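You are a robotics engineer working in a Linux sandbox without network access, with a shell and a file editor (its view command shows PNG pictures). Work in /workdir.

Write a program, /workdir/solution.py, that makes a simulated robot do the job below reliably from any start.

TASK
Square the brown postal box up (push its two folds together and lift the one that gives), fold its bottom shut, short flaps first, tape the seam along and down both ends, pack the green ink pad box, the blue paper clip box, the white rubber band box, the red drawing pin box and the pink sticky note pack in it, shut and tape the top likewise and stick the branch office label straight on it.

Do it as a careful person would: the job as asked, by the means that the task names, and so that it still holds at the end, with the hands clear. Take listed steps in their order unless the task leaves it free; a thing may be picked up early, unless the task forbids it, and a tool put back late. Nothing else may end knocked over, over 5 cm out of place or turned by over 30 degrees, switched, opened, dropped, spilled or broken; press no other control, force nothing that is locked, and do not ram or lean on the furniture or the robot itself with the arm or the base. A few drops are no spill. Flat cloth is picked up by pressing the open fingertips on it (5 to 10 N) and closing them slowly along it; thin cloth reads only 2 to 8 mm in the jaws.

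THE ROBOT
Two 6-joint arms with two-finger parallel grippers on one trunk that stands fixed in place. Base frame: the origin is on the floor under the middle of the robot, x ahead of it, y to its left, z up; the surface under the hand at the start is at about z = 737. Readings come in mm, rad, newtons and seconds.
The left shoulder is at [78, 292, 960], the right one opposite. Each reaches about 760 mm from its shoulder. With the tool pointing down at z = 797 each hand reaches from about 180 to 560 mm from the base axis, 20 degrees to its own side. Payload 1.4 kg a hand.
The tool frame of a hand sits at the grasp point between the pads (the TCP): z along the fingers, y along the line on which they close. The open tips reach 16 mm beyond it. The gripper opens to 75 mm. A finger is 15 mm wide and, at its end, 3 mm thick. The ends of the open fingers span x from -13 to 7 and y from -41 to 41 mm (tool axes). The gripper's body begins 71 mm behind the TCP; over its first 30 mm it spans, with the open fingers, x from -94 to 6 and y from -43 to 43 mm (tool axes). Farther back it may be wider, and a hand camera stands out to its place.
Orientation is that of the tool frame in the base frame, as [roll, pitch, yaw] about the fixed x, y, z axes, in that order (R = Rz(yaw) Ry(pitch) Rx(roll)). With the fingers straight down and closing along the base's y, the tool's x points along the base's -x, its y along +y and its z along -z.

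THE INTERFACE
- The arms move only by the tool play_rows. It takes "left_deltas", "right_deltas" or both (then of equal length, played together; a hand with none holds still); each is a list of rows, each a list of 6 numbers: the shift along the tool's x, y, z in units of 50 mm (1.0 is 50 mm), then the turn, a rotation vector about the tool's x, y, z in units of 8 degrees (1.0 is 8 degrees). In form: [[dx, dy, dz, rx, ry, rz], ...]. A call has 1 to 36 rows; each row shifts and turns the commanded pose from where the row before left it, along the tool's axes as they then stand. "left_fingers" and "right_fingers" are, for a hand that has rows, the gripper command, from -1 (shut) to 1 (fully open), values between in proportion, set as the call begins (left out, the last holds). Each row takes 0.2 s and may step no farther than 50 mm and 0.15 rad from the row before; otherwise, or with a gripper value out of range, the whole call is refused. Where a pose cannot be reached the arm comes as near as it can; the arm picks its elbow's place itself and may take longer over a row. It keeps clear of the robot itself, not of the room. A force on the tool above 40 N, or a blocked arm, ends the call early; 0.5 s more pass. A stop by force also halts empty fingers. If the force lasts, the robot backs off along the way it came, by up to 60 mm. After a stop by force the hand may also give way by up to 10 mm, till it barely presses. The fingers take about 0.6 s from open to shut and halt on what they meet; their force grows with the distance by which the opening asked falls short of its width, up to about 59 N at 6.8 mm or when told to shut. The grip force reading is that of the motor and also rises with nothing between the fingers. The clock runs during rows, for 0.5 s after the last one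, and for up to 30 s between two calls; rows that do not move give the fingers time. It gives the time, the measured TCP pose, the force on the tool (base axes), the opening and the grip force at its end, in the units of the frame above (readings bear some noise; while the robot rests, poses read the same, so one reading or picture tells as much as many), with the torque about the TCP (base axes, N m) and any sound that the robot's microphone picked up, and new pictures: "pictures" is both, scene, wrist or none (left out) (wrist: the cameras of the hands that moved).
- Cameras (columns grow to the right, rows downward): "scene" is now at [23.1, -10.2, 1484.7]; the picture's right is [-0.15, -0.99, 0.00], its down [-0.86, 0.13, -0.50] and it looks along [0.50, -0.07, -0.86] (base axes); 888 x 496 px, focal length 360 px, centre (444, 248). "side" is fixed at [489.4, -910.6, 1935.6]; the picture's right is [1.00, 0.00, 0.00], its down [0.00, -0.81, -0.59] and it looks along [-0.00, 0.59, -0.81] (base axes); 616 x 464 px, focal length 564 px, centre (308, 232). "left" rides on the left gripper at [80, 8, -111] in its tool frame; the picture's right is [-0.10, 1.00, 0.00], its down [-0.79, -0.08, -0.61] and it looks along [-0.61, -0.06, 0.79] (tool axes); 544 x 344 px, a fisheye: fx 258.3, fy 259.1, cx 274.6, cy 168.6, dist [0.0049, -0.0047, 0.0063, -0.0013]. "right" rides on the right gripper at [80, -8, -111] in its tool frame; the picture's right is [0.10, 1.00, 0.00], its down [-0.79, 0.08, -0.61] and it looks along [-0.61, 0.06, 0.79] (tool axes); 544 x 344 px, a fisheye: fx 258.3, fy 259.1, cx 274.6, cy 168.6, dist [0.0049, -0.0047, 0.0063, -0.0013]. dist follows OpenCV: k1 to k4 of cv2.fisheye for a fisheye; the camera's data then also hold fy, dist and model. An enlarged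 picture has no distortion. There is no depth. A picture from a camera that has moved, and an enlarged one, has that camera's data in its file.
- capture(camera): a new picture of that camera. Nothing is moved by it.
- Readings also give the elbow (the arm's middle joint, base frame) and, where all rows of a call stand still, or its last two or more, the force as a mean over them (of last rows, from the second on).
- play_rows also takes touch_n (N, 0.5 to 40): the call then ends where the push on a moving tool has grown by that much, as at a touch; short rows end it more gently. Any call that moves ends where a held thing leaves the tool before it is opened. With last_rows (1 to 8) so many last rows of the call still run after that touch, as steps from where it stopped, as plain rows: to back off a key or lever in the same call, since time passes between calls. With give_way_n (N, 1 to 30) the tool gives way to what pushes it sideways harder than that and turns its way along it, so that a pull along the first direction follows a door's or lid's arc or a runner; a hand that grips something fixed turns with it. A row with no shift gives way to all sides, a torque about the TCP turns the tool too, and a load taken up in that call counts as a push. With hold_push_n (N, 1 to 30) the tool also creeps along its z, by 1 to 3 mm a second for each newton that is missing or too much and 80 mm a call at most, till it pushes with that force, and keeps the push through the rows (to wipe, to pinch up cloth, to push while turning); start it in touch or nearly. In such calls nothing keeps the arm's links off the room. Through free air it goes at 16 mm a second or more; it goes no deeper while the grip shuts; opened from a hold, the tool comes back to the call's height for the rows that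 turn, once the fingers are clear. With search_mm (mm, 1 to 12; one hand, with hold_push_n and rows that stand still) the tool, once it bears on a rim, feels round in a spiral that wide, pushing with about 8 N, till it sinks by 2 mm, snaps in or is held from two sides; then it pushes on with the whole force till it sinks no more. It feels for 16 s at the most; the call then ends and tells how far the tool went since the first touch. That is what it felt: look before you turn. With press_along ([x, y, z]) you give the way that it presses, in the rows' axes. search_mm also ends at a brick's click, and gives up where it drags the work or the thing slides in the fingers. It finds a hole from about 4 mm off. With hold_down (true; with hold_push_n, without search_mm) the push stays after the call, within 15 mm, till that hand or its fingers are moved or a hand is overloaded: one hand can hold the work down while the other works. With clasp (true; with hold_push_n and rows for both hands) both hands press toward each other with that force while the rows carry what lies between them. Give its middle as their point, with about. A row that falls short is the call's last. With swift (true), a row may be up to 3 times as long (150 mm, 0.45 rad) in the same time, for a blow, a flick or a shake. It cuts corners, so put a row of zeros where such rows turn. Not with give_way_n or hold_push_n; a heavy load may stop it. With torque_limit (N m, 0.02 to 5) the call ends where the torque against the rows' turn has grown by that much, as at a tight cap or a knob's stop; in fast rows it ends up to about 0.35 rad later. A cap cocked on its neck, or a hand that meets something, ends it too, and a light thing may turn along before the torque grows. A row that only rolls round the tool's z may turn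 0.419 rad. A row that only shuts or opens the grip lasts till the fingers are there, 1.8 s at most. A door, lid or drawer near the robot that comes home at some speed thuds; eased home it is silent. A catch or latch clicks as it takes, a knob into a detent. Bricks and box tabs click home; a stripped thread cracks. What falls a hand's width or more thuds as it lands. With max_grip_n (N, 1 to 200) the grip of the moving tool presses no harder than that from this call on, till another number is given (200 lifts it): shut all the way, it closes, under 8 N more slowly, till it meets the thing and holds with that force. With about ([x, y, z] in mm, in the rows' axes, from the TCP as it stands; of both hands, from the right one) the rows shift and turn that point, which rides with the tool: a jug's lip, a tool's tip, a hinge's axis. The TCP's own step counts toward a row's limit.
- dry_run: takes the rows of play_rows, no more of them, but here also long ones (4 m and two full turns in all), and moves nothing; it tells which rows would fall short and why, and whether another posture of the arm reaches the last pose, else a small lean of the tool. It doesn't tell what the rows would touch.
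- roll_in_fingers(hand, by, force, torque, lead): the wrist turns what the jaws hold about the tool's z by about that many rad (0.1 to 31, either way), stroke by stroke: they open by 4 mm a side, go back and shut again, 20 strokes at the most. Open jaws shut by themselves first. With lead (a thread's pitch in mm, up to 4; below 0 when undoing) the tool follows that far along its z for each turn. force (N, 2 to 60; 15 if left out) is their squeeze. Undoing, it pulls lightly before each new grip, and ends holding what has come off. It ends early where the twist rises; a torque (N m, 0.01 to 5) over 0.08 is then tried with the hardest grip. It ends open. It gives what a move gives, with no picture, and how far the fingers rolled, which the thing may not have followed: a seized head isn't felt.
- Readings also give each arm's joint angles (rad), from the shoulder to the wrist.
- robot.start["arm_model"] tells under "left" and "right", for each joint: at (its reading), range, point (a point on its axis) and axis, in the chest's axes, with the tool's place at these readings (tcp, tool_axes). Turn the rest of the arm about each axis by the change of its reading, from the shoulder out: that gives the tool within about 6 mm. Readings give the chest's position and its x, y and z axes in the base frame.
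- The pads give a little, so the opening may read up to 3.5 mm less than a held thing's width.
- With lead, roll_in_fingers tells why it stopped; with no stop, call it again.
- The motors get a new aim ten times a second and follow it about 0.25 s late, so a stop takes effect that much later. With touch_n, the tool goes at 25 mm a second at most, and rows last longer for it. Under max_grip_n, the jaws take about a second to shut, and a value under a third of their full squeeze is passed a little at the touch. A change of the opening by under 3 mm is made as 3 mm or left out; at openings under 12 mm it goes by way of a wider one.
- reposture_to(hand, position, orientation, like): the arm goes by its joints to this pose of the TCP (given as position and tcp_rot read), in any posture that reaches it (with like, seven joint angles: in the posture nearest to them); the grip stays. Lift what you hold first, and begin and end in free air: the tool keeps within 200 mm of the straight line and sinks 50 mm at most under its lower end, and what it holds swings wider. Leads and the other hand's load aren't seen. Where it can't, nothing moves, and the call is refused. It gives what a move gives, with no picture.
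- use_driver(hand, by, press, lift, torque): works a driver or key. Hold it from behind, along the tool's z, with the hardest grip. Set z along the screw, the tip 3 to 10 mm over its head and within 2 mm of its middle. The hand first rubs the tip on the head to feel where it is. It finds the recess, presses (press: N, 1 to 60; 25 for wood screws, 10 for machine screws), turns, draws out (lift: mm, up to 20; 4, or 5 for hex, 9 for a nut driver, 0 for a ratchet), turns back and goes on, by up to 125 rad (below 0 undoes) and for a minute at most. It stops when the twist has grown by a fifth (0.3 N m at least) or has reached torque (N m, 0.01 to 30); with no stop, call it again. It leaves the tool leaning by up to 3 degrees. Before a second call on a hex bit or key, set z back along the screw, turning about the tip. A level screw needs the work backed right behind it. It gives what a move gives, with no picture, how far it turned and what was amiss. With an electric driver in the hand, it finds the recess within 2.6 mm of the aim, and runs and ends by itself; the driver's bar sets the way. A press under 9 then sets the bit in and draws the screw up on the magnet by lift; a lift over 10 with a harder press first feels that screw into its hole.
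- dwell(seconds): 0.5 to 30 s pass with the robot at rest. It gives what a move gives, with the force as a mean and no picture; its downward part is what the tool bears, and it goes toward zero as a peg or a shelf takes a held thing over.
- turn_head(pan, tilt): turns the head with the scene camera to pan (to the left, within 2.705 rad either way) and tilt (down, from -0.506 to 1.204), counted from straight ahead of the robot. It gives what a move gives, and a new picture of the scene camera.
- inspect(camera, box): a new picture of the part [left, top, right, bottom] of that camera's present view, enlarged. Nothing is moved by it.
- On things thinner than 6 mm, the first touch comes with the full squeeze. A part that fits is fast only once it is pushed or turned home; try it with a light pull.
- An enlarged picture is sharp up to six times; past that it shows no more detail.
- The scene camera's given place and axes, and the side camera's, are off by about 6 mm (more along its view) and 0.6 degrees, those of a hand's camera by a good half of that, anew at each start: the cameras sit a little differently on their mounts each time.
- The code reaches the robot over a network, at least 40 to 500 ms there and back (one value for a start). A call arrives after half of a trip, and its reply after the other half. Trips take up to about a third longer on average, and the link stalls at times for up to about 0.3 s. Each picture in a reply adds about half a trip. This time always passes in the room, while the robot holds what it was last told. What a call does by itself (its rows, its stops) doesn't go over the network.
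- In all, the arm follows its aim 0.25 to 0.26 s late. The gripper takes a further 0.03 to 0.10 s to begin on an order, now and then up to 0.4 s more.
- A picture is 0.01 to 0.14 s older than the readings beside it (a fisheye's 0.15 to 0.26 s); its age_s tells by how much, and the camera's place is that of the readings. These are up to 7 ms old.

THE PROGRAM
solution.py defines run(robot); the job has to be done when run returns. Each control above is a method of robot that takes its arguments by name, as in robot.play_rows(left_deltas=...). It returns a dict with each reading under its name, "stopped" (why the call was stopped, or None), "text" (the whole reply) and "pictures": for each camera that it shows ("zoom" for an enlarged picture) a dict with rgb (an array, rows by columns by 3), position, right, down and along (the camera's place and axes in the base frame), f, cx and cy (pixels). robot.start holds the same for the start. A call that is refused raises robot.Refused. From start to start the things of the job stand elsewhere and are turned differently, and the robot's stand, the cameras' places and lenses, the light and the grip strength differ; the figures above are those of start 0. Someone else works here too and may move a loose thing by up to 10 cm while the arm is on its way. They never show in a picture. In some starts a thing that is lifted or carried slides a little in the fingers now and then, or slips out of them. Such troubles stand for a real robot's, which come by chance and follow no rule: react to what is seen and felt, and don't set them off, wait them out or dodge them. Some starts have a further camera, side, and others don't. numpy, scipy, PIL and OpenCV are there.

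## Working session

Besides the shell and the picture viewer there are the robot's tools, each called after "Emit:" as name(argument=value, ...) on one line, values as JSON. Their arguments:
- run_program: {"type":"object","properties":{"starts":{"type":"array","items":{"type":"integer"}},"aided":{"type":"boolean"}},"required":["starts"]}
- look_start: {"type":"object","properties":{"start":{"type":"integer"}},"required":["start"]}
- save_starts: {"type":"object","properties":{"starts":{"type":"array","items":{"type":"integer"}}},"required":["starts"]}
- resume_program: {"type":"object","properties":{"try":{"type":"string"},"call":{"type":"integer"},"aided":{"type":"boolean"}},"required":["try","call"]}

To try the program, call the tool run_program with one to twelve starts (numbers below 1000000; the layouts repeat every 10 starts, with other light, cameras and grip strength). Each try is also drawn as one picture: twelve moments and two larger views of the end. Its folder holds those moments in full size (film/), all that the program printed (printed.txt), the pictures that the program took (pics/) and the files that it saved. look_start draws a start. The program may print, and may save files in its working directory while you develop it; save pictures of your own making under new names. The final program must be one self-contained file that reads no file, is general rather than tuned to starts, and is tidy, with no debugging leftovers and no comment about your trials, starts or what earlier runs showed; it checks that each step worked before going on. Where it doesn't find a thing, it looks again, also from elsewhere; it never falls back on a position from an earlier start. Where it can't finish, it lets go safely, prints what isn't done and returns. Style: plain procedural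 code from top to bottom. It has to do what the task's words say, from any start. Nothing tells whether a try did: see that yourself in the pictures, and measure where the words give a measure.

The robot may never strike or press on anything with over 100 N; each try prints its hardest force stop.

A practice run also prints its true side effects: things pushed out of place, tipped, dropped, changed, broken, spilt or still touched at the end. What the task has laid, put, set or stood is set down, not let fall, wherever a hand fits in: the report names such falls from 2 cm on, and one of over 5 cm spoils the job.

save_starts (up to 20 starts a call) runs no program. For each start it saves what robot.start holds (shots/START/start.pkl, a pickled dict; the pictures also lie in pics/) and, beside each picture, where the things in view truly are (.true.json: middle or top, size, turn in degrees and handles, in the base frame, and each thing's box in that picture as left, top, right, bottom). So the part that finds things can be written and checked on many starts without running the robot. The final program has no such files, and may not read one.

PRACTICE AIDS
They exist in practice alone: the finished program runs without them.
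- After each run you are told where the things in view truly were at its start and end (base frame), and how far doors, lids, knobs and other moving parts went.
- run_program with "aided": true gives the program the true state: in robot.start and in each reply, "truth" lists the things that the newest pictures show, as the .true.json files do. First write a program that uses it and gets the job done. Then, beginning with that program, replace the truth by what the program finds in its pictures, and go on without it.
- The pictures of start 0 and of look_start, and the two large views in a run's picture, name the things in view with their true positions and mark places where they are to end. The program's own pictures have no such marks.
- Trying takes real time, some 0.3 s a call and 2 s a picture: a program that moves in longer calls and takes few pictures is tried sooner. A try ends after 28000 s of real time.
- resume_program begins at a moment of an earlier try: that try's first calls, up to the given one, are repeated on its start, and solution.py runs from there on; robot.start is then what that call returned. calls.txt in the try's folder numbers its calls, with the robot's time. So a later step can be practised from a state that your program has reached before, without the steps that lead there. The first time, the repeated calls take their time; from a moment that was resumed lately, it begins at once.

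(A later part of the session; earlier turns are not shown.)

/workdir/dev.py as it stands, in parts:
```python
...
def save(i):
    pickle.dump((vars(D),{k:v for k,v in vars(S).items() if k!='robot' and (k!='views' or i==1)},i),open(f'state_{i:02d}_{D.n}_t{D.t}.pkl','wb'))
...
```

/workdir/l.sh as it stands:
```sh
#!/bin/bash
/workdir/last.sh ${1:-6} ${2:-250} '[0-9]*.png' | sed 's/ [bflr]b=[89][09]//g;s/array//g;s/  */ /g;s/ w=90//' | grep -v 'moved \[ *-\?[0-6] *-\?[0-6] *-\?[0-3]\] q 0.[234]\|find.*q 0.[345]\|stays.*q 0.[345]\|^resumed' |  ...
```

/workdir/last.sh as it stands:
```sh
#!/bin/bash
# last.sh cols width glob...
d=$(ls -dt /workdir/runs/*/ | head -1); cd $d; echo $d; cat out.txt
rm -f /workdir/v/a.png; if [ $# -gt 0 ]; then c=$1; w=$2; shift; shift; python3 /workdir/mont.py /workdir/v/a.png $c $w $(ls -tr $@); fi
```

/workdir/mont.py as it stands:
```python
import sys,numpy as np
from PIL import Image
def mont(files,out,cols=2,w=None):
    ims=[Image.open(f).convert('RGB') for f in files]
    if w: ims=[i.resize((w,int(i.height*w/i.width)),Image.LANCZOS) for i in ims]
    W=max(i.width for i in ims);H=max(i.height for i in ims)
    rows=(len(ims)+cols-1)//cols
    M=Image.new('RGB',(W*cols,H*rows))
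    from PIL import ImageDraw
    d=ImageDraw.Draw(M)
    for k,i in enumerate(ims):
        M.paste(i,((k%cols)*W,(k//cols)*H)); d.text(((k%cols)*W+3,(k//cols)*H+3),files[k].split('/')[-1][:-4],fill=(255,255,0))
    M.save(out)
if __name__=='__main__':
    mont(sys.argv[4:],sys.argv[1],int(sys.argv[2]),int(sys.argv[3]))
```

```bash
cd /workdir && ./l.sh
```

```text
/workdir/runs/069_start6/
== 12 pack_next call 190 t 460.9
 gap 38.8
201 STOPPED stopped in row 5 (left hand): the held thing left the tool; the commanded pose is now the measured one
Trouble with packing thing 1 of 5: a move fell short (stopped in row 5 (left hand): the held thing left the tool; the commanded pose is now the measur
201 in pack_next move play
202 trouble [2.6 0. 2.5] yaw+0.1 |
 gap 39.1
 down [-11. 0. 27.] [ 1.4 -0.1 11.7] [ 0.9 -2.6 -5.7]
222 in [2.6 0.3 2.5] yaw+0.0 | l[ 1 0 12]F[ 1 -3 -6]
== 13 pack_next call 224 t 525.5
 gap 42.7
 down [-7. 0. 23.] [-0.8 -3.7 11.9] [ 2. -1.6 -6. ]
242 in [2.2 0.1 2.6] yaw-0.0 | l[-1 -4 12]F[ 2 -2 -6]
== 14 pack_next call 244 t 564.9
 gap 50.4
 down [10. 0. 21.] [ 4.9 -4.4 5.3] [-0.6 0.5 -3.6]
261 in [2.7 0.3 3. ] yaw+0.0 rt=-2 | l[ 5 -4 5]F[-1 1 -4]
== 15 pack_next call 263 t 601.9
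 gap 46.3
 down [11. 0. 25.] [-0.7 1. 3.1] [ 0.8 -0.1 -3.4]
277 in [2.8 0.3 2.5] yaw+0.1 | l[-1 1 3]F[ 1 0 -3]
== 16 pack_next call 279 t 635.6
 gap 45.6
 down [-1. 0. 21.] [-4.3 2.9 -1.5] [ 1.1 -1. -2.4]
295 in [2.6 1. 2.5] yaw+0.0 | l[-4 3 -2]F[ 1 -1 -2]
== 17 <lambda> call 297 t 672.6
 goods gr[-29 -2 18] bl[ 27 -56 48] wh[34 5 20] re[ 33 -65 21] pi[-34 -70 23]
 gap 2.8
305 push [2.7 0.6 2.5] yaw-0.1 rt=21 | l[-2 -1 -3]F[ 1 -6 1] r[-7 9 3]F[0 2 2]
307 push [3.5 0.9 2.6] yaw+0.1 rt=35 | l[-2 -1 -3]F[ 1 -5 2] r[-2 7 8]F[-1 5 -3]
309 push [3.5 0.1 2.6] yaw-0.5 rt=54 | l[-2 -1 -3]F[ 0 -4 2] r[ 1 11 11]F[-1 2 -5]
311 push [ 3.9 -1.2 2.6] yaw-1.0 rt=84 | l[-1 -1 -3]F[0 0 1] r[ 4 7 15]F[ 0 0 -8]
== 18 crease_short_flap call 314 t 702.7
 gap 2.8
322 push [0.2 0.7 2.6] yaw+0.1 lt=19 rt=43 | l[ 0 -7 5]F[ 1 -4 -1] r[-5 4 0]F[-1 3 3]
324 push [0.2 0.7 2.6] yaw+0.1 lt=37 rt=43 | l[-1 -8 7]F[ 1 -4 -3] r[-5 4 0]F[-1 3 3]
326 push [0. 1. 2.5] yaw+0.4 lt=55 rt=43 | l[ 0 -8 8]F[ 0 -3 -5] r[-6 4 0]F[-1 2 3]
328 push [0. 1.3 2.6] yaw+0.3 lt=90 rt=43 | l[ 7 -4 10]F[ 0 -3 -10] r[-6 4 1]F[ 0 -2 2]
== 19 fold_flaps call 331 t 734.0
337 short [2.4 0.5 2.5] yaw+0.1 lt=111 rt=110 | l[-10 2 -12]F[ 0 1 -4] r[-15 0 -12]F[ 1 -2 -4]
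342 rolled [-3.9 0.8 2.4] yaw-0.0 ft=56 lt=89 rt=88 | l[-2 -1 6]F[ 3 -1 -8] r[-5 2 9]F[ 1 -1 -8]
346 out [-5.6 1.2 2.5] yaw+0.1 ft=58 lt=87 rt=87 | l[-1 2 -3]F[ 0 -1 -3]
350 near [-3.5 2. 2.5] yaw+1.2 bt=90 ft=58 lt=90 rt=90 | l[-2 2 -4]F[ 2 -2 -4] r[-5 9 2]F[-3 -5 -9]
352 left out [-3.8 2. 2.5] yaw+1.4 bt=90 ft=30 lt=90 rt=90 | r[-6 10 3]F[ -2 -5 -10]
355 far [-3.8 2. 2.5] yaw+1.4 bt=90 ft=90 lt=90 rt=90 | l[-1 -6 1]F[ 0 1 -15] r[-2 6 3]F[ -2 -3 -12]
357 free [-3.8 2. 2.5] yaw+1.4 bt=51 ft=48 lt=87 rt=87 |
 box [399 28 6 90 52 49 90 90] moved [-7 0 1] q 0.42 359 true [3.6 1.6 2.6] yaw+0.2 bt=51 ft=48 lt=87 rt=87
== 20 turn_for_taping call 358 t 797.9
 span 28.4365 carried [3.8 1.5 2.5] yaw+0.0 bt=82 ft=48 lt=89 rt=89 | l[ 0 13 21]F[ 1 -9 -11] r[-16 -9 22]F[ 9 7 -18]
 box [392 22 17 90 52 49 90 90] moved [-64 56 -30] q 0.04 368 true [ 9. 83.3 3. ] yaw-39.8 bt=51 ft=44 lt=87 rt=86
 box [399 28 7 90 52 49 90 90] moved [-57 62 -40] q 0.34 370 true [3.1 0.8 2.6] yaw+0.2 bt=51 ft=44 lt=87 rt=86
 box [399 29 7 90 52 49 90 90] moved [1 1 0] q 0.19 374 true [2.4 0.5 2.6] yaw+0.2 bt=51 ft=44 lt=87 rt=86
 span 32.0376 carried [3.3 1. 2.5] yaw-0.0 bt=83 ft=44 lt=89 rt=89 | l[ 1 13 21]F[ 1 -9 -10] r[ -8 -16 12]F[ 6 8 -9]
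 box [392 22 17 90 52 49 90 90] moved [-64 56 -30] q 0.04 379 true [ 9.4 83.7 3. ] yaw-39.9 bt=51 ft=43 lt=87 rt=86
 box [399 29 7 90 52 49 90 90] moved [-57 63 -40] q 0.34 381 true [3.1 1. 2.6] yaw-0.0 bt=51 ft=43 lt=87 rt=86
 box [399 28 7 90 52 49 90 90] moved [0 0 0] q 0.19 385 true [3.1 1.3 2.6] yaw-0.1 bt=51 ft=43 lt=87 rt=86
 span 32.0387 carried [3. 1.2 2.6] yaw-0.1 bt=83 ft=43 lt=89 rt=89 | l[ 0 13 20]F[ 1 -9 -11] r[-10 -16 13]F[ 7 8 -11]
 box [393 22 17 90 52 49 90 90] moved [-63 57 -30] q 0.04 390 true [ 9.5 83.3 3. ] yaw-39.8 bt=51 ft=43 lt=87 rt=86
 box [399 29 7 90 52 49 90 90] moved [-57 63 -40] q 0.34 392 true [3.1 0.4 2.6] yaw+0.1 bt=51 ft=43 lt=87 rt=86
 box [399 29 7 90 52 49 90 90] moved [0 0 0] q 0.19 396 true [2.7 0.2 2.6] yaw+0.1 bt=51 ft=43 lt=87 rt=86
 span 33.1398 carried [3.2 0.6 2.5] yaw-0.2 bt=84 ft=43 lt=89 rt=89 | l[ 0 13 20]F[ 1 -9 -10] r[-13 -16 14]F[ 7 8 -12]
 box [393 22 17 90 52 49 90 90] moved [-63 56 -30] q 0.05 401 true [ 9.2 82.9 3. ] yaw-39.3 bt=51 ft=43 lt=87 rt=86
 box [398 29 7 90 52 49 90 90] moved [-58 63 -39] q 0.34 403 true [3.5 0.4 2.6] yaw+0.0 bt=51 ft=43 lt=87 rt=86
 box [399 29 7 90 52 49 90 90] moved [0 1 0] q 0.19 407 true [ 2.8 -0. 2.6] yaw+0.4 bt=51 ft=43 lt=87 rt=86
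 span 31.6409 carried [3.3 0.9 2.6] yaw+0.4 bt=84 ft=43 lt=89 rt=89 | l[-2 13 20]F[ 0 -9 -10] r[-12 -15 14]F[ 7 8 -12]
 box [393 22 17 90 52 49 90 90] moved [-63 56 -30] q 0.05 412 true [ 9.6 83.3 3. ] yaw-39.2 bt=51 ft=43 lt=87 rt=86
 box [399 28 7 90 52 49 90 90] moved [-57 63 -40] q 0.34 414 true [3.4 1. 2.6] yaw+0.5 bt=51 ft=43 lt=87 rt=86
Trouble with turning the box for taping its top: the box did not get to where it can be worked on.
414 in turn_for_taping bring_box
415 trouble [3.4 1. 2.5] yaw+0.5 bt=51 ft=43 lt=87 rt=86 |
 span 33.5423 carried [3.5 1.1 2.5] yaw+0.1 bt=83 ft=43 lt=89 rt=89 | l[ 0 13 20]F[ 1 -9 -10] r[-13 -16 14]F[ 7 8 -13]
 box [394 23 17 90 52 49 90 90] moved [-63 57 -30] q 0.05 426 true [10. 82.8 3. ] yaw-39.3 bt=51 ft=43 lt=87 rt=86
 box [399 29 7 90 52 49 90 90] moved [-57 63 -40] q 0.34 428 true [3.4 0.6 2.6] yaw+0.4 bt=51 ft=43 lt=87 rt=86
 box [402 32 7 90 52 49 90 90] moved [ 2 3 -1] q 0.18 432 true [ 0.7 -1.8 2.6] yaw+0.5 bt=51 ft=43 lt=87 rt=86
 span 27.4434 carried [3.2 0.4 2.5] yaw-0.1 bt=83 ft=43 lt=89 rt=89 | l[-1 13 20]F[ 1 -9 -10] r[ -8 -12 17]F[ 7 8 -14]
 box [393 22 17 90 52 49 90 90] moved [-63 56 -30] q 0.05 437 true [10. 82.8 3. ] yaw-39.3 bt=51 ft=42 lt=87 rt=86
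 box [399 29 7 90 52 49 90 90] moved [-57 63 -40] q 0.34 439 true [3.3 0.4 2.6] yaw+0.4 bt=51 ft=42 lt=87 rt=86
 span 31.5445 carried [3.3 0.8 2.6] yaw-0.3 bt=84 ft=42 lt=89 rt=89 | l[-1 12 21]F[ 1 -9 -11] r[-13 -14 14]F[ 7 8 -14]
 box [393 22 17 90 52 49 90 90] moved [-63 56 -30] q 0.04 448 true [10.4 82.6 3. ] yaw-39.1 bt=51 ft=43 lt=87 rt=86
 box [399 29 7 90 52 49 90 90] moved [-57 63 -39] q 0.34 450 true [3.7 0.5 2.6] yaw+0.2 bt=51 ft=43 lt=87 rt=86
 box [401 30 7 90 52 49 90 90] moved [ 1 1 -1] q 0.19 454 true [ 2.3 -0.4 2.6] yaw+0.7 bt=51 ft=43 lt=87 rt=86
 span 33.5456 carried [4.2 0.9 2.5] yaw+0.1 bt=81 ft=43 lt=89 rt=89 | l[ 0 13 21]F[ 0 -9 -10] r[-13 -16 14]F[ 7 8 -12]
 box [396 23 17 90 52 49 90 90] moved [-60 57 -30] q 0.06 459 true [11. 81.4 3. ] yaw-38.3 bt=51 ft=43 lt=87 rt=86
 box [401 28 8 90 52 49 90 90] moved [-55 62 -38] q 0.35 461 true [3.4 0.8 2.6] yaw+0.1 bt=51 ft=43 lt=87 rt=86
 box [404 31 8 90 52 49 90 90] moved [ 2 2 -1] q 0.18 465 true [ 0.5 -1.3 2.6] yaw+0.6 bt=51 ft=43 lt=87 rt=86
 span 30.3467 carried [3. 0.7 2.5] yaw-0.2 bt=84 ft=43 lt=89 rt=89 | l[-1 12 22]F[ 1 -9 -11] r[-12 -14 14]F[ 7 8 -13]
 box [396 23 17 90 52 49 90 90] moved [-60 57 -30] q 0.06 470 true [11.7 81.4 3. ] yaw-38.3 bt=51 ft=43 lt=87 rt=86
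 box [401 29 8 90 52 49 90 90] moved [-55 63 -38] q 0.35 472 true [3.7 0.7 2.6] yaw-0.0 bt=51 ft=43 lt=87 rt=86
Trouble with turning the box for taping its top: the box did not get to where it can be worked on.
472 in turn_for_taping bring_box
473 trouble [3.7 0.7 2.5] yaw-0.0 bt=51 ft=43 lt=87 rt=86 |
 box [402 30 9 90 52 49 90 90] moved [1 1 0] q 0.19 479 true [2.6 0.1 2.6] yaw-0.1 bt=51 ft=43 lt=87 rt=86
 span 29.2481 carried [3.4 0.7 2.5] yaw-0.2 bt=84 ft=43 lt=89 rt=89 | l[-1 12 22]F[ 0 -9 -11] r[-11 -14 15]F[ 7 8 -14]
 box [396 22 17 90 52 49 90 90] moved [-60 57 -30] q 0.06 484 true [11.7 81.1 3. ] yaw-38.2 bt=51 ft=43 lt=87 rt=86
 box [401 29 9 90 52 49 90 90] moved [-55 63 -38] q 0.35 486 true [4. 0.8 2.6] yaw+0.0 bt=51 ft=43 lt=87 rt=86
 box [402 29 9 90 52 49 90 90] moved [0 0 0] q 0.19 490 true [3.2 0.4 2.6] yaw-0.3 bt=51 ft=43 lt=87 rt=86
 span 28.1492 carried [3.3 0.2 2.5] yaw-0.0 bt=84 ft=43 lt=89 rt=89 | l[-1 12 22]F[ 0 -9 -10] r[ -9 -13 16]F[ 7 8 -15]
 box [396 22 17 90 52 49 90 90] moved [-60 56 -30] q 0.07 495 true [12. 81.2 3. ] yaw-38.0 bt=51 ft=43 lt=87 rt=86
 box [402 29 9 90 52 49 90 90] moved [-54 63 -38] q 0.34 497 true [3.6 1. 2.6] yaw+0.2 bt=51 ft=43 lt=87 rt=86
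 span 29.7503 carried [3.5 0.6 2.5] yaw+0.0 bt=84 ft=43 lt=89 rt=89 | l[-2 11 23]F[ 1 -9 -11] r[-10 -15 14]F[ 6 8 -12]
 box [396 22 17 90 52 49 90 90] moved [-60 57 -30] q 0.06 506 true [11.2 81.2 3. ] yaw-37.7 bt=51 ft=43 lt=87 rt=86
 box [401 28 9 90 52 49 90 90] moved [-55 63 -38] q 0.36 508 true [3.6 0.7 2.6] yaw+0.3 bt=51 ft=43 lt=87 rt=86
 box [402 29 9 90 52 49 90 90] moved [1 0 0] q 0.19 512 true [2.4 0. 2.6] yaw-0.0 bt=51 ft=43 lt=87 rt=86
 span 28.7514 carried [3. 0.4 2.5] yaw-0.1 bt=85 ft=43 lt=89 rt=89 | l[-2 11 23]F[ 0 -9 -10] r[ -9 -14 14]F[ 7 8 -12]
 box [394 20 17 90 52 49 90 90] moved [-62 55 -30] q 0.06 517 true [11.6 81.3 3. ] yaw-37.7 bt=51 ft=43 lt=87 rt=86
 box [401 29 9 90 52 49 90 90] moved [-55 63 -38] q 0.34 519 true [3.7 0.5 2.6] yaw+0.2 bt=51 ft=43 lt=87 rt=86
 box [404 31 8 90 52 49 90 90] moved [ 2 2 -1] q 0.19 523 true [ 0.8 -1.5 2.6] yaw+0.7 bt=51 ft=43 lt=87 rt=86
 span 28.4525 carried [3.1 0.4 2.5] yaw-0.2 bt=84 ft=43 lt=89 rt=89 | l[-2 11 22]F[ 0 -9 -10] r[ -9 -14 15]F[ 6 8 -11]
 box [395 22 17 90 52 49 90 90] moved [-61 56 -30] q 0.07 528 true [11.4 81.1 3. ] yaw-37.6 bt=51 ft=43 lt=87 rt=86
 box [401 29 9 90 52 49 90 90] moved [-55 63 -38] q 0.35 530 true [3.7 0.6 2.6] yaw+0.3 bt=51 ft=43 lt=87 rt=86
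Trouble with turning the box for taping its top: the box did not get to where it can be worked on.
530 in turn_for_taping bring_box
531 trouble [3.8 0.6 2.5] yaw+0.3 bt=51 ft=43 lt=87 rt=86 |
531 1221.9 File "/workdir/job.py", line 1392, in bring_box
 raise Failed("the box did not get to where it can be worked on")
job.Failed: the box did not get to where it can be worked on

During handling of the above exception, another exception occurred:

Traceback (most recent call last):
 File "/workdir/dev.py", line 44, in run
 try: main(robot)
 ~~~~^^^^^^^
 File "/workdir/dev.py", line 39, in main
 if not job.carried_out(name,fn,*a): return print('GAVE UP')
 ~~~~~~~~~~~~~~~^^^^^^^^^^^^
 File "/workdir/job.py", line 1948, in carried_out
 troubled() # DEV
 ~~~~~~~~^^
 File "/workdir/dev.py", line 76, in troubled
 if D.k>getattr(D,'patience',3): raise SystemError('enough')
 ^^^^^^^^^^^^^^^^^^^^^^^^^^^
SystemError: enough

heard [(143, 'rip, rip, rip'), (144, 'rip'), (149, 'rip, rip, rip, rip'), (150, 'snap')]
```

```bash
cd /workdir && cat last.sh; python3 - <<'E'
from PIL import Image
import glob
fs=[f for f in sorted(glob.glob('runs/069_start6/[0-9]*.png')) if f.split('/')[-1][:3] in('202','222','242','295','357','365')]
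ims=[Image.open(f).convert('RGB') for f in fs];print([i.size for i in ims])
W=420;m=Image.new('RGB',(W*3,W*2))
for i,im in enumerate(ims): m.paste(im.resize((W,W)),(i%3*W,i//3*W))
m.save('v/a.png')
E
```

```text
#!/bin/bash
# last.sh cols width glob...
d=$(ls -dt /workdir/runs/*/ | head -1); cd $d; echo $d; cat out.txt
rm -f /workdir/v/a.png; if [ $# -gt 0 ]; then c=$1; w=$2; shift; shift; python3 /workdir/mont.py /workdir/v/a.png $c $w $(ls -tr $@); fi
[(616, 464), (616, 464), (616, 464), (616, 464), (616, 464), (616, 464)]
```

View /workdir/v/a.png

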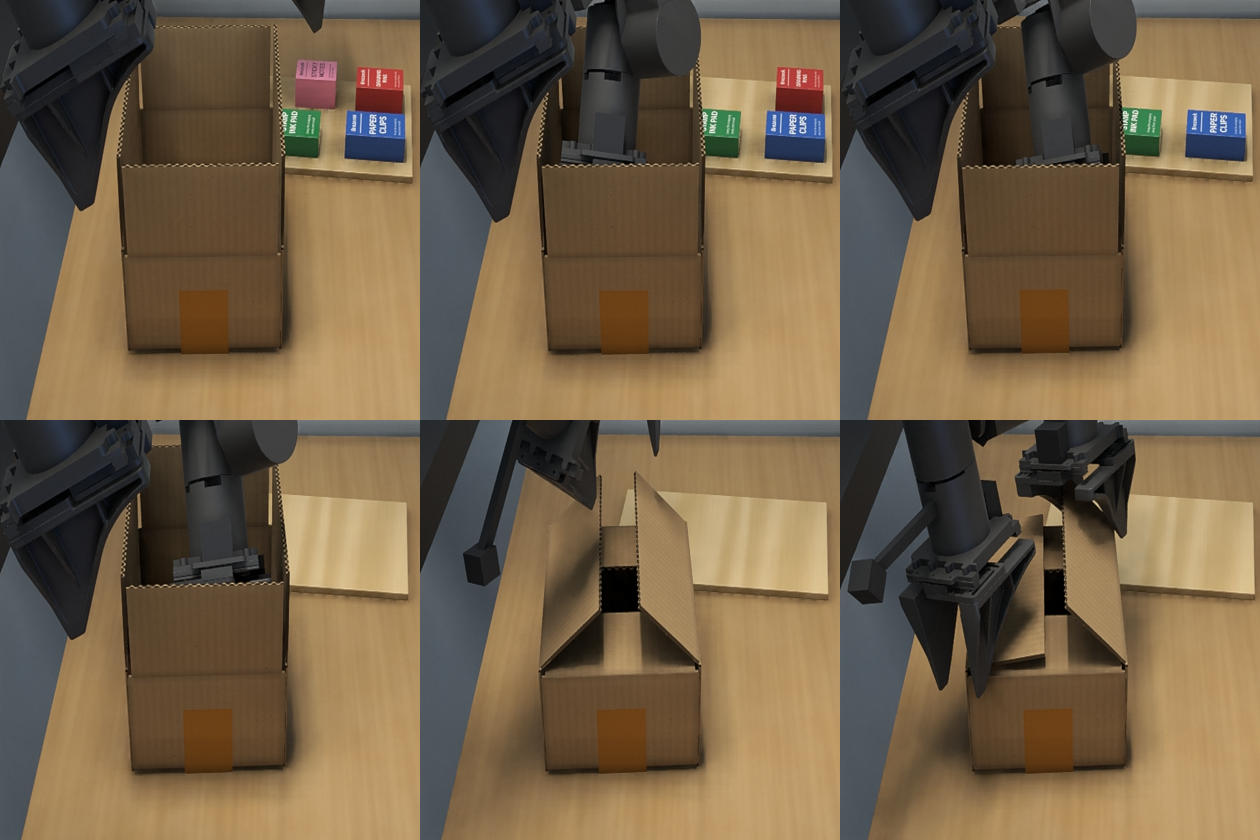

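```bash
cd /workdir && cat src/55_things.py src/10_arm.py
```

```text
# ---------------------------------------------------------------- finding the things

def block(x, y, length, width, bottom, top):
    """The top and the sides of an upright block."""
    lid = vec(x, y, top) + np.array([(-1, -1, 0), (1, -1, 0), (1, 1, 0), (-1, 1, 0)]) * vec(length, width, 0) / 2
    drop = (top - bottom) * Z
    return [lid] + [np.array([a, b, b - drop, a - drop]) for a, b in zip(lid, np.roll(lid, 1, 0)) if top > bottom]


def circle(centre, radius):
    return centre + 1.02 * radius * level(np.arange(0, 360, 30))


def ring(centre, radius):
    """A thin ring, as faces."""
    inner, outer = circle(centre, radius - 0.3), circle(centre, radius + 0.3)
    return [np.array([inner[i - 1], inner[i], outer[i], outer[i - 1]]) for i in range(len(inner))]


# A thing in its own frame: its tint, the patches that have this tint, its faces and the blocks that it fills.
# A tint is log(red / green) and log(blue / green) less those of the table's wood.
Thing = namedtuple("Thing", "name tint patches faces blocks")
RED, WHITE = (0.72, 0.24), (-0.18, 0.28)


def packet(name, tint, length, width, height):
    faces = block(0, 0, length, width, 0, height)
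    return Thing(name, tint, faces[:1], faces, [(0, 0, length, width, 0, height)])


GREEN_BOX = packet("green ink pad box", (-0.8, -0.08), 84, 52, 22)
BLUE_BOX = packet("blue paper clip box", (-0.52, 0.76), 72, 46, 26)
WHITE_BOX = packet("white rubber band box", WHITE, 70, 48, 30)
RED_BOX = packet("red drawing pin box", RED, 60, 44, 28)
PINK_PACK = packet("pink sticky note pack", (0.27, 0.46), 52, 40, 32)
GOODS = (GREEN_BOX, BLUE_BOX, WHITE_BOX, RED_BOX, PINK_PACK)
BOARD_HEIGHT = 8
HUB, HANDLE = vec(36.5, 8.5, 54), (-93.5, -17.7, 120, 20, 12, 46)
GUN = Thing("tape gun", RED, [circle(HUB, 36), block(*HANDLE)[0]], block(*HANDLE) + ring(HUB, 36) + ring(HUB, 54),
            [HANDLE, *[(36.5, 8.5, *size, 0, 56) for size in ((106, 50), (86, 86), (50, 106))], (115, -35, 76, 54, 0, 56)])
FEEDER = (26, 0, 118, 120, 0, 74)
LABEL = Thing("branch office label", WHITE, block(0, 0, 114, 76, 75, 75), block(0, 0, 114, 76, 75, 75), [FEEDER, (0, 0, 114, 76, 70, 76)])


RIGID, WALLS, FLAPS = np.zeros(5), vec(1, 0, 0, 0, 0), vec(0, 1, 1, 1, 1)


def carton(lying, lower_flaps):
    """The postal box's shape, long side along y. Its values: the walls' angle, then the near, far, right and left upper flaps'."""
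    def faces(values):
        shear, near, far, right, left = values.T[..., None]
        slant = 150 * (sin(shear) * X - cos(shear) * Y)
        first = 110 * Y - (75 * X + 0 * slant if lying else slant / 2)
        corners = [first, first - 220 * Y, first - 220 * Y + slant, first + slant]
        quads = []
        for a, b, rim, upper_flap in zip(corners, corners[1:] + corners[:1], (45.5, 41.5) * 2, (near, right, far, left)):
            run = unit(b - a)
            inward = np.cross(Z, run)
            a, b = a - 2.5 * inward, b - 2.5 * inward
            quads.append((a - rim * Z, b - rim * Z, b + rim * Z, a + rim * Z))
            for up, angle in ((Z, upper_flap), (-Z, lower_flaps)):
                flap = 76 * (cos(angle) * up + sin(angle) * inward)
                hinge = a + rim * up + 2.5 * run, b + rim * up - 2.5 * run
                quads.append((*hinge, hinge[1] + flap, hinge[0] + flap))
        quads = np.array(quads).transpose(2, 0, 1, 3)
        return quads @ turn(Y, 90) + 78.5 * Z if lying else quads + (47.3 if lower_flaps else 121.5) * Z
    return faces


def spot_on(place, point):
    """A point of a thing's own frame in the base frame; a place is x, y, z and yaw."""
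    return place[:3] + point @ turn(Z, place[3]).T


def aim_on(place, aim):
    """An aim of a thing's own frame in the base frame."""
    c, s = cos(place[3]), sin(place[3])
    R = np.array([(c, -s, 0), (s, c, 0), (0, 0, 1)])
    return Aim(place[:3] + R @ aim.p, R @ aim.R, R @ aim.force, aim.at, aim.gap)


def paths_on(place, paths):
    return {hand: [aim_on(place, aim) for aim in aims] for hand, aims in paths.items()}


def solids_of(blocks, place):
    return [Solid(spot_on(place, vec(x, y, (bottom + top) / 2)), turn(Z, place[3]), vec(length, width, top - bottom) / 2)
            for x, y, length, width, bottom, top in blocks]


def note(thing, place):
    S.place[thing.name], S.solids[thing.name] = place, solids_of(thing.blocks, place)


def extent(box):
    """The least and the greatest corner of the postal box, in its own frame."""
    corners = carton(box.lying, box.lower_flaps)(box.angles[None]).reshape(-1, 3)
    return corners.min(0), corners.max(0)


def box_solid(box):
    low, high = extent(box)
    return solids_of([(*(low + high)[:2] / 2, *(high - low)[:2], low[2], high[2])], box.place)[0]


def note_box(**changes):
    """Record the postal box's place, stance or angles, and the room that it now takes."""
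    vars(S.box).update(changes)
    S.solids["box"] = [box_solid(S.box)]


def behind_box(view, points):
    """Which points the postal box hides, if its place is known."""
    if "box" not in S.solids:
        return np.zeros(points.shape[:-1], bool)
    return hidden(view, points, placed(carton(S.box.lying, S.box.lower_flaps)(S.box.angles[None]), S.box.place[None])[0])


def tints(view):
    """Each pixel's tint and, third, its brightness, all against the wood and card in the picture."""
    tone = cv2.transform(np.log(cv2.blur(view.rgb, (3, 3)) + np.float32(10)), np.array([(1, -1, 0), (0, -1, 1), [1 / 3] * 3]))
    wood = (abs(tone[..., 0] - 0.2) < 0.13) & (abs(tone[..., 1] + 0.33) < 0.18)
    return tone - (np.median(tone[wood], 0) if wood.any() else np.float32([0.19, -0.32, 4.85]))


def likeness(view, tint):
    """How much each pixel looks like a tint, from 0 to 1."""
    tone = tints(view)
    if tint == WHITE:
        return np.exp(-(norm(tone[..., :2] - tint) / 0.13) ** 2) * np.clip(3 * tone[..., 2] + 0.7, 0, 1)
    strength = np.clip(tone[..., :2] @ tint / dot(vec(*tint), tint), 0.65, 1.4)
    return np.exp(-(norm(tone[..., :2] - strength[..., None] * tint) / 0.16) ** 2)


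def best_views(views, point, count):
    """The views that show most of what is round a point, and largest."""
    def worth(view):
        pixels = project(view, circle(point, 35)[None])
        shown = sample(np.float32(~arm_mask(view)), pixels) * ~behind_box(view, circle(point, 35))
        return shown.mean() ** 3 * cv2.contourArea(np.float32(pixels[0])) ** 0.5
    chosen = sorted(views, key=worth)[-count:]
    return [view for view in chosen if worth(view) >= 0.15 * worth(chosen[-1])]


def find(thing, views, near, reach, rise=3):
    """The place of a thing within reach of a point on its ground, or None if the pictures do not show it."""
    cell = max(2, reach // 170)
    steps = np.arange(-reach - 170, reach + 170, cell)
    grid = near + steps[:, None, None] * Y + steps[:, None] * X
    raised = grid + np.mean([patch[0, 2] for patch in thing.patches]) * Z
    votes = seen = 0
    for view in views:
        shown = ~arm_mask(view)
        laid = sample(np.float32(np.dstack([likeness(view, thing.tint) * shown, shown])), project(view, raised))
        steepness = unit(view.p - raised)[..., 2] ** 2 * ~behind_box(view, raised)
        votes, seen = votes + laid[..., 0] * steepness, seen + laid[..., 1] * steepness
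    votes = np.float32(votes / (seen + 0.05))
    best, guess = 0.25, None
    for yaw in range(-180, 180, 6) if thing is GUN else range(-90, 90, 6):
        inside = np.zeros((170 // cell * 2 + 1,) * 2, np.float32)
        for patch in thing.patches:
            cv2.fillConvexPoly(inside, np.int32((patch @ turn(Z, -yaw))[:, :2] / cell + len(inside) / 2), 1)
        around = cv2.dilate(inside, np.ones((12 // cell * 2 + 1,) * 2)) - inside
        match = cv2.filter2D(votes, -1, inside / inside.sum() - around / around.sum()) * (norm(grid - near) <= reach)
        if match.max() > best:
            best, guess = match.max(), np.r_[grid.reshape(-1, 3)[match.argmax()], yaw]
    if guess is None:
        return None
    chosen = best_views(views, spot_on(guess, thing.patches[0].mean(0)), 5)
    place, _, quality = fit(chosen, lambda values: np.array([thing.faces]), guess, vec(5 + rise, 5 + rise, rise, 7), 300)
    print("   find", thing.name[:5], place, "m %.2f q %.2f" % (best, quality)) if rise < 10 or best < .45 or quality < .25 else None  # DEV
    return place if quality > 0.12 else None


def viewpoint(hand, point, reach, attempt=0, swings=(0, -15, 15, -30)):
    """An aim from which a hand sees a point, swung outward round it by one of the swings; each further attempt gives another."""
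    ahead = azimuth(point - SHOULDER[hand]) + (0, 25, -25)[attempt % 3]

    def plan(dip, swing, roll, back):
        heading = ahead + SIDE[hand] * swing
        return rate({hand: [looking_at(point, reach + back + 40 * attempt, heading, dip, heading + 180 + SIDE[hand] * roll)]})
    choices = by_preference((66, 58, 50, 42, 34, 26), swings, (0, -30, 30), (0, 40, 80))
    return feasible(easiest(itertools.starmap(plan, choices), enough=15)).paths[hand][0]


def look_for(thing, hand):
    """Find a thing anew near where it was last seen, from several sides if need be."""
    last = S.place[thing.name]
    for attempt in range(3):
        views = look_from({hand: viewpoint(hand, last[:3] + 40 * Z, 290, attempt)}) + [close_up("scene", last[:3], 240)]
        place = find(thing, views, last[:3], 130 + 60 * attempt)
        if place is not None and norm(place - last) > 20:  # it may have left the board, so its height is taken anew
            views += look_from({hand: viewpoint(hand, place[:3] + 40 * Z, 250, 1 + attempt % 2)})
            place = find(thing, views, np.r_[place[:2], S.table + BOARD_HEIGHT / 2 * (thing in GOODS)], 30, rise=6)
        if place is not None:
            return note(thing, place)
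    raise Failed(f"the {thing.name} was not found")


def fit_box(views, leeway, reach=110, spin=30, others=()):
    """Fit the postal box to the pictures, as it is noted or in one of the other stances; leeway is that of its angles."""
    fits = [(fit(views, carton(box.lying, box.lower_flaps), np.r_[S.box.place[:2], S.table, S.box.place[3], box.angles],
                 np.r_[reach, reach, 3, spin, leeway], int(reach * spin * 2)), box) for box in (S.box, *others)]
    (values, _, quality), box = max(fits, key=lambda pair: pair[0].support)
    print("   box", values[[0, 1, 3, 4, 5, 6, 7, 8]].round().astype(int), "moved", (values[:4] - S.box.place)[[0, 1, 3]].round().astype(int), "q %.2f" % quality, "OTHER" * (box is not S.box), end=" ")  # DEV
    if quality > 0.13:
        note_box(place=vec(*values[:2], S.table, values[3]), angles=values[4:], lying=box.lying, lower_flaps=box.lower_flaps)
    return quality > 0.13


def look_at_box(leeway=RIGID, hands=HANDS, others=()):
    """Find the postal box anew, from several sides if need be."""
    for attempt in range(3):
        middle = S.solids["box"][0].centre
        views = look_from({hand: viewpoint(hand, middle, 380, attempt) for hand in hands})
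        if fit_box(views + [close_up("scene", middle, 240)], leeway, 110 + 30 * attempt, 30 + 20 * attempt, others):
            return
    raise Failed("the postal box was not found as it should stand")


def card_solid(points):
    """The leaning instruction card, from the spots that stand high over the table."""
    points = points[(points[:, 2] > S.table + 90) & (points[:, 0] > 450)]
    if len(points) < 20:
        return S.solids["card"]
    trios = np.random.default_rng(0).choice(points, (300, 3))
    normals = unit(np.cross(trios[:, 1] - trios[:, 0], trios[:, 2] - trios[:, 0]) + 1e-6)
    on_plane = abs(dot(points - trios[:, :1], normals[:, None])) < 6
    points = points[on_plane[on_plane.sum(1).argmax()]]
    R = axes(np.linalg.svd(points - points.mean(0))[2][2], Z)
    low, high = (points @ R).min(0) - vec(130, 30, 3), (points @ R).max(0) + vec(30, 30, 3)
    face = Solid(R @ (low + high) / 2, R, (high - low) / 2)
    back = R[:, 2] * np.sign(R[0, 2])
    return [face._replace(centre=face.centre + 60 * back, half=face.half + 60 * Z)]


def survey():
    """Look round with both hands, calibrate, and find everything on the table."""
    views = []
    for angles in SURVEY:
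        poses = {hand: posture(hand, vec(*angles)) for hand in HANDS}
        views += look_from({hand: Aim(pose.p, pose.R, at=NIL) for hand, pose in poses.items()})
        if angles[1] < 0:  # with the arms drawn back, the scene camera sees most
            views += [close_up("scene", WORK_AREA + side * Y, 300) for side in (-250, 250)]
    S.views = views  # DEV
    take_stock(views, calibrate(views))


def take_stock(views, points):
    """Find the table, the things of the job and what stands round them in the survey's pictures."""
    low = points[abs(points[:, 2] - WORK_AREA[2] - 10) < 60, 2]
    ground = np.r_[WORK_AREA[:2], np.percentile(low, 7) - BOARD_HEIGHT]
    for thing in (GREEN_BOX, BLUE_BOX, PINK_PACK, RED_BOX, WHITE_BOX, GUN, LABEL):
        known = [S.place[good.name][:3] for good in GOODS if good.name in S.place]
        near, reach = (np.mean(known, 0), 220) if known and thing in GOODS else (ground + BOARD_HEIGHT * Z * (thing in GOODS), 680)
        place = find(thing, views, near, reach, rise=12)
        if place is None:
            raise Failed(f"the {thing.name} was not found")
        note(thing, place)
    S.table = np.median([S.place[good.name][2] - BOARD_HEIGHT for good in GOODS] + 2 * [S.place[GUN.name][2], S.place[LABEL.name][2]])
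    S.solids["card"] = card_solid(points)
    goods = np.array([S.place[good.name] for good in GOODS])
    board = np.r_[goods[:, :2].mean(0), S.table, np.median(goods[:, 3])]
    S.solids["wall"] = solids_of([(0, 410, 2000, 400, -500, 1000)], board)  # the room may end not far beyond the goods
    S.box = SimpleNamespace(place=vec(*(0.6 * board + 0.4 * S.place[GUN.name])[:3], 0), lying=True, lower_flaps=0, angles=2 * WALLS)
    if not fit_box(best_views(views, S.box.place[:3] - 75 * Y, 5), RIGID, 200, 45):
        raise Failed("the flat postal box was not found")
    note_homes()


def note_homes():
    S.home, S.gun_home = np.r_[spot_on(S.box.place, -75 * Y), S.box.place[3]], S.place[GUN.name]
    # What lies on the table shows how far it reaches at least.
    feet = [spot_on(S.box.place, carton(True, 0)(S.box.angles[None]).reshape(-1, 3))]
    feet += [spot_on(S.place[thing.name], np.vstack(thing.faces)) for thing in GOODS + (GUN, LABEL)]
    S.table_top = cv2.convexHull(np.float32(np.vstack(feet)[:, :2]))
# ---------------------------------------------------------------- the arms

HANDS = ("left", "right")
SIDE = {"left": -1, "right": 1}
SHOULDER = {"left": vec(60, 300, 960), "right": vec(60, -300, 960)}
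UPPER_ARM, FOREARM, WRIST_LINK, ELBOW_BEND = 264, 252.2, 74, 13.76
WRIST_TO_TCP = vec(44, 0, 166.3)
JOINT_MIN, JOINT_MAX = vec(-148, -88, 24, -88, 10, -118), vec(173, 118, 172, 88, 170, 118)
SOFTNESS = np.degrees(1 / vec(80, 80, 80, 10, 10, 10))  # lag of each motor, degrees per N m
FRICTION = vec(0.3, 1.0, 0.82, 0.5, 0.68, 0.54)  # lag of each motor while it moves
FLEX = vec(0.04, 0.05, 0.03, 0.4, 0.7, 0.7)  # give between motor and link, degrees per N m
PLAY = vec(0.16, 0.08, 0.02, 0.09, 0.08, 0.09)  # by how much a link trails its motor
SLACK = vec(0, 0, 0, 0.12, 0.03, 0.03)  # by how much the least weight shifts a link
# The errors that differ from run to run, by rows: joint offsets, the camera's seat and the arm's foot (shift, turn).
NO_ERROR = np.zeros((3, 6))
USUAL_ERROR = np.array([[0] * 6, [0] * 6, [0, 0, 0, 0.15, -0.7, 0]])
ERROR_SPREAD = np.array([[0.6, 0.4, 0.7, 2.5, 2.5, 3.5], [3.5, 3.5, 3.5, 0.3, 0.3, 0.3], [5, 4, 3, 0.25, 0.3, 0.1]])
TIP = vec(0, 0, 16)

# The tool point `at` is to be at p, with the tool's axes R, and to push with `force`; the fingers go to `gap` on the way.
Aim = namedtuple("Aim", "p R force at gap", defaults=(NIL, TIP, None))


def shifted(aim, by):
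    """The aim moved by a vector, without its push."""
    return aim._replace(p=aim.p + by, force=NIL)


def pushing(aim, force):
    return aim._replace(force=force)


def opened(aim, gap):
    return aim._replace(gap=gap)


def footing(hand, error):
    """Where the arm's first joint is and how it is turned; with its own errors unless others are given."""
    foot = (S.arm[hand].error if error is None else error)[2]
    return SHOULDER[hand] + foot[:3], turn(foot[3:])


def posture(hand, q, error=None):
    """Forward kinematics: the TCP, the tool's axes, and each joint's pivot and axis."""
    side, (foot, tilt) = SIDE[hand], footing(hand, error)
    out, across, up = level(side * q[..., 0]) @ tilt.T, level(side * q[..., 0] + 90) @ tilt.T, tilt @ Z
    pitch = np.cumsum(q[..., 1:4], -1) - vec(0, ELBOW_BEND, 0)
    links = [sin(pitch[..., i, None]) * out + cos(pitch[..., i, None]) * up for i in range(3)]
    shoulder = foot + 20 * out
    elbow = shoulder + UPPER_ARM * links[0]
    wrist = elbow + FOREARM * links[1]
    knuckle = wrist + WRIST_LINK * links[2]
    hinge = np.cross(across, links[2])
    swing, roll = side * (q[..., 4, None] - 90), side * q[..., 5, None]
    z = cos(swing) * links[2] - sin(swing) * across
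    x = cos(roll) * hinge + sin(roll) * np.cross(z, hinge)
    R = np.stack([x, np.cross(z, x), z], -1)
    pivots = np.stack([shoulder - 20 * out, shoulder, elbow, wrist, knuckle, knuckle], -2)
    joint_axes = np.stack([side * up + 0 * z, across, across, across, side * hinge, side * z], -2)
    return SimpleNamespace(p=knuckle + R @ WRIST_TO_TCP, R=R, pivots=pivots, axes=joint_axes)


def joints_at(hand, tcp, R, error=None):
    """Inverse kinematics: the joint angles for poses of the tool, and how far each is within the arm's range."""
    side, (foot, tilt) = SIDE[hand], footing(hand, error)
    knuckle = (tcp - R @ WRIST_TO_TCP - foot) @ tilt
    heading = azimuth(knuckle)
    out, across = level(heading), level(heading + 90)
    x, z = R[..., 0] @ tilt, R[..., 2] @ tilt
    link = unit(z - across * dot(z, across)[..., None])
    span = knuckle - WRIST_LINK * link - 20 * out
    bend = np.degrees(np.arccos(np.clip((dot(span, span) - UPPER_ARM**2 - FOREARM**2) / (2 * UPPER_ARM * FOREARM), -1, 1)))
    q2 = 90 - atan2(span[..., 2], dot(span, out)) - atan2(FOREARM * sin(bend), UPPER_ARM + FOREARM * cos(bend))
    q3 = bend + ELBOW_BEND
    q4 = wrap(90 - q2 - q3 - atan2(link[..., 2], dot(link, out)))
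    hinge = np.cross(across, link)
    swing = atan2(-dot(z, across), dot(z, link))
    roll = atan2(dot(np.cross(hinge, x), z), dot(hinge, x))
    q = np.stack([side * heading, q2, q3, q4, 90 + side * swing, side * roll], -1)
    return q, np.minimum(np.minimum(q - JOINT_MIN, JOINT_MAX - q).min(-1), (512 - norm(span)) / 2)


def joints_for(hand, aims, error=None):
    return joints_at(hand, np.array([aim.p - aim.R @ aim.at for aim in aims]), np.array([aim.R for aim in aims]), error)


def torques(arm, point, force):
    """What a force at a point does to each joint, in N m."""
    return dot(arm.axes, np.cross(point[..., None, :] - arm.pivots, force[..., None, :])) / 1000


def weight_torques(arm):
    """What the arm's own weight does to each joint."""
    pivots = np.moveaxis(arm.pivots, -2, 0)
    parts = [((pivots[i] + pivots[i + 1]) / 2, weight, i) for i, weight in ((1, 12), (2, 9), (3, 4.5), (4, 4))]
    parts.append((arm.p + arm.R @ vec(-32, 0, -90), 6, 5))
    return sum(torques(arm, point, -weight * Z) * (np.arange(6) <= last) for point, weight, last in parts)


def sag(hand, q, heading, effort):
    """By how much the links stand beyond their motors, which last moved along heading and exert effort on the work."""
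    torque = weight_torques(posture(hand, q)) - effort
    return FLEX * torque + SLACK * np.tanh(torque / 0.05) - PLAY * np.clip(heading, -1, 1)


def load_torques(hand, arm):
    load = S.arm[hand].load
    return torques(arm, arm.p + arm.R @ load.centre, load.weight * Z) if load else np.zeros(6)
```

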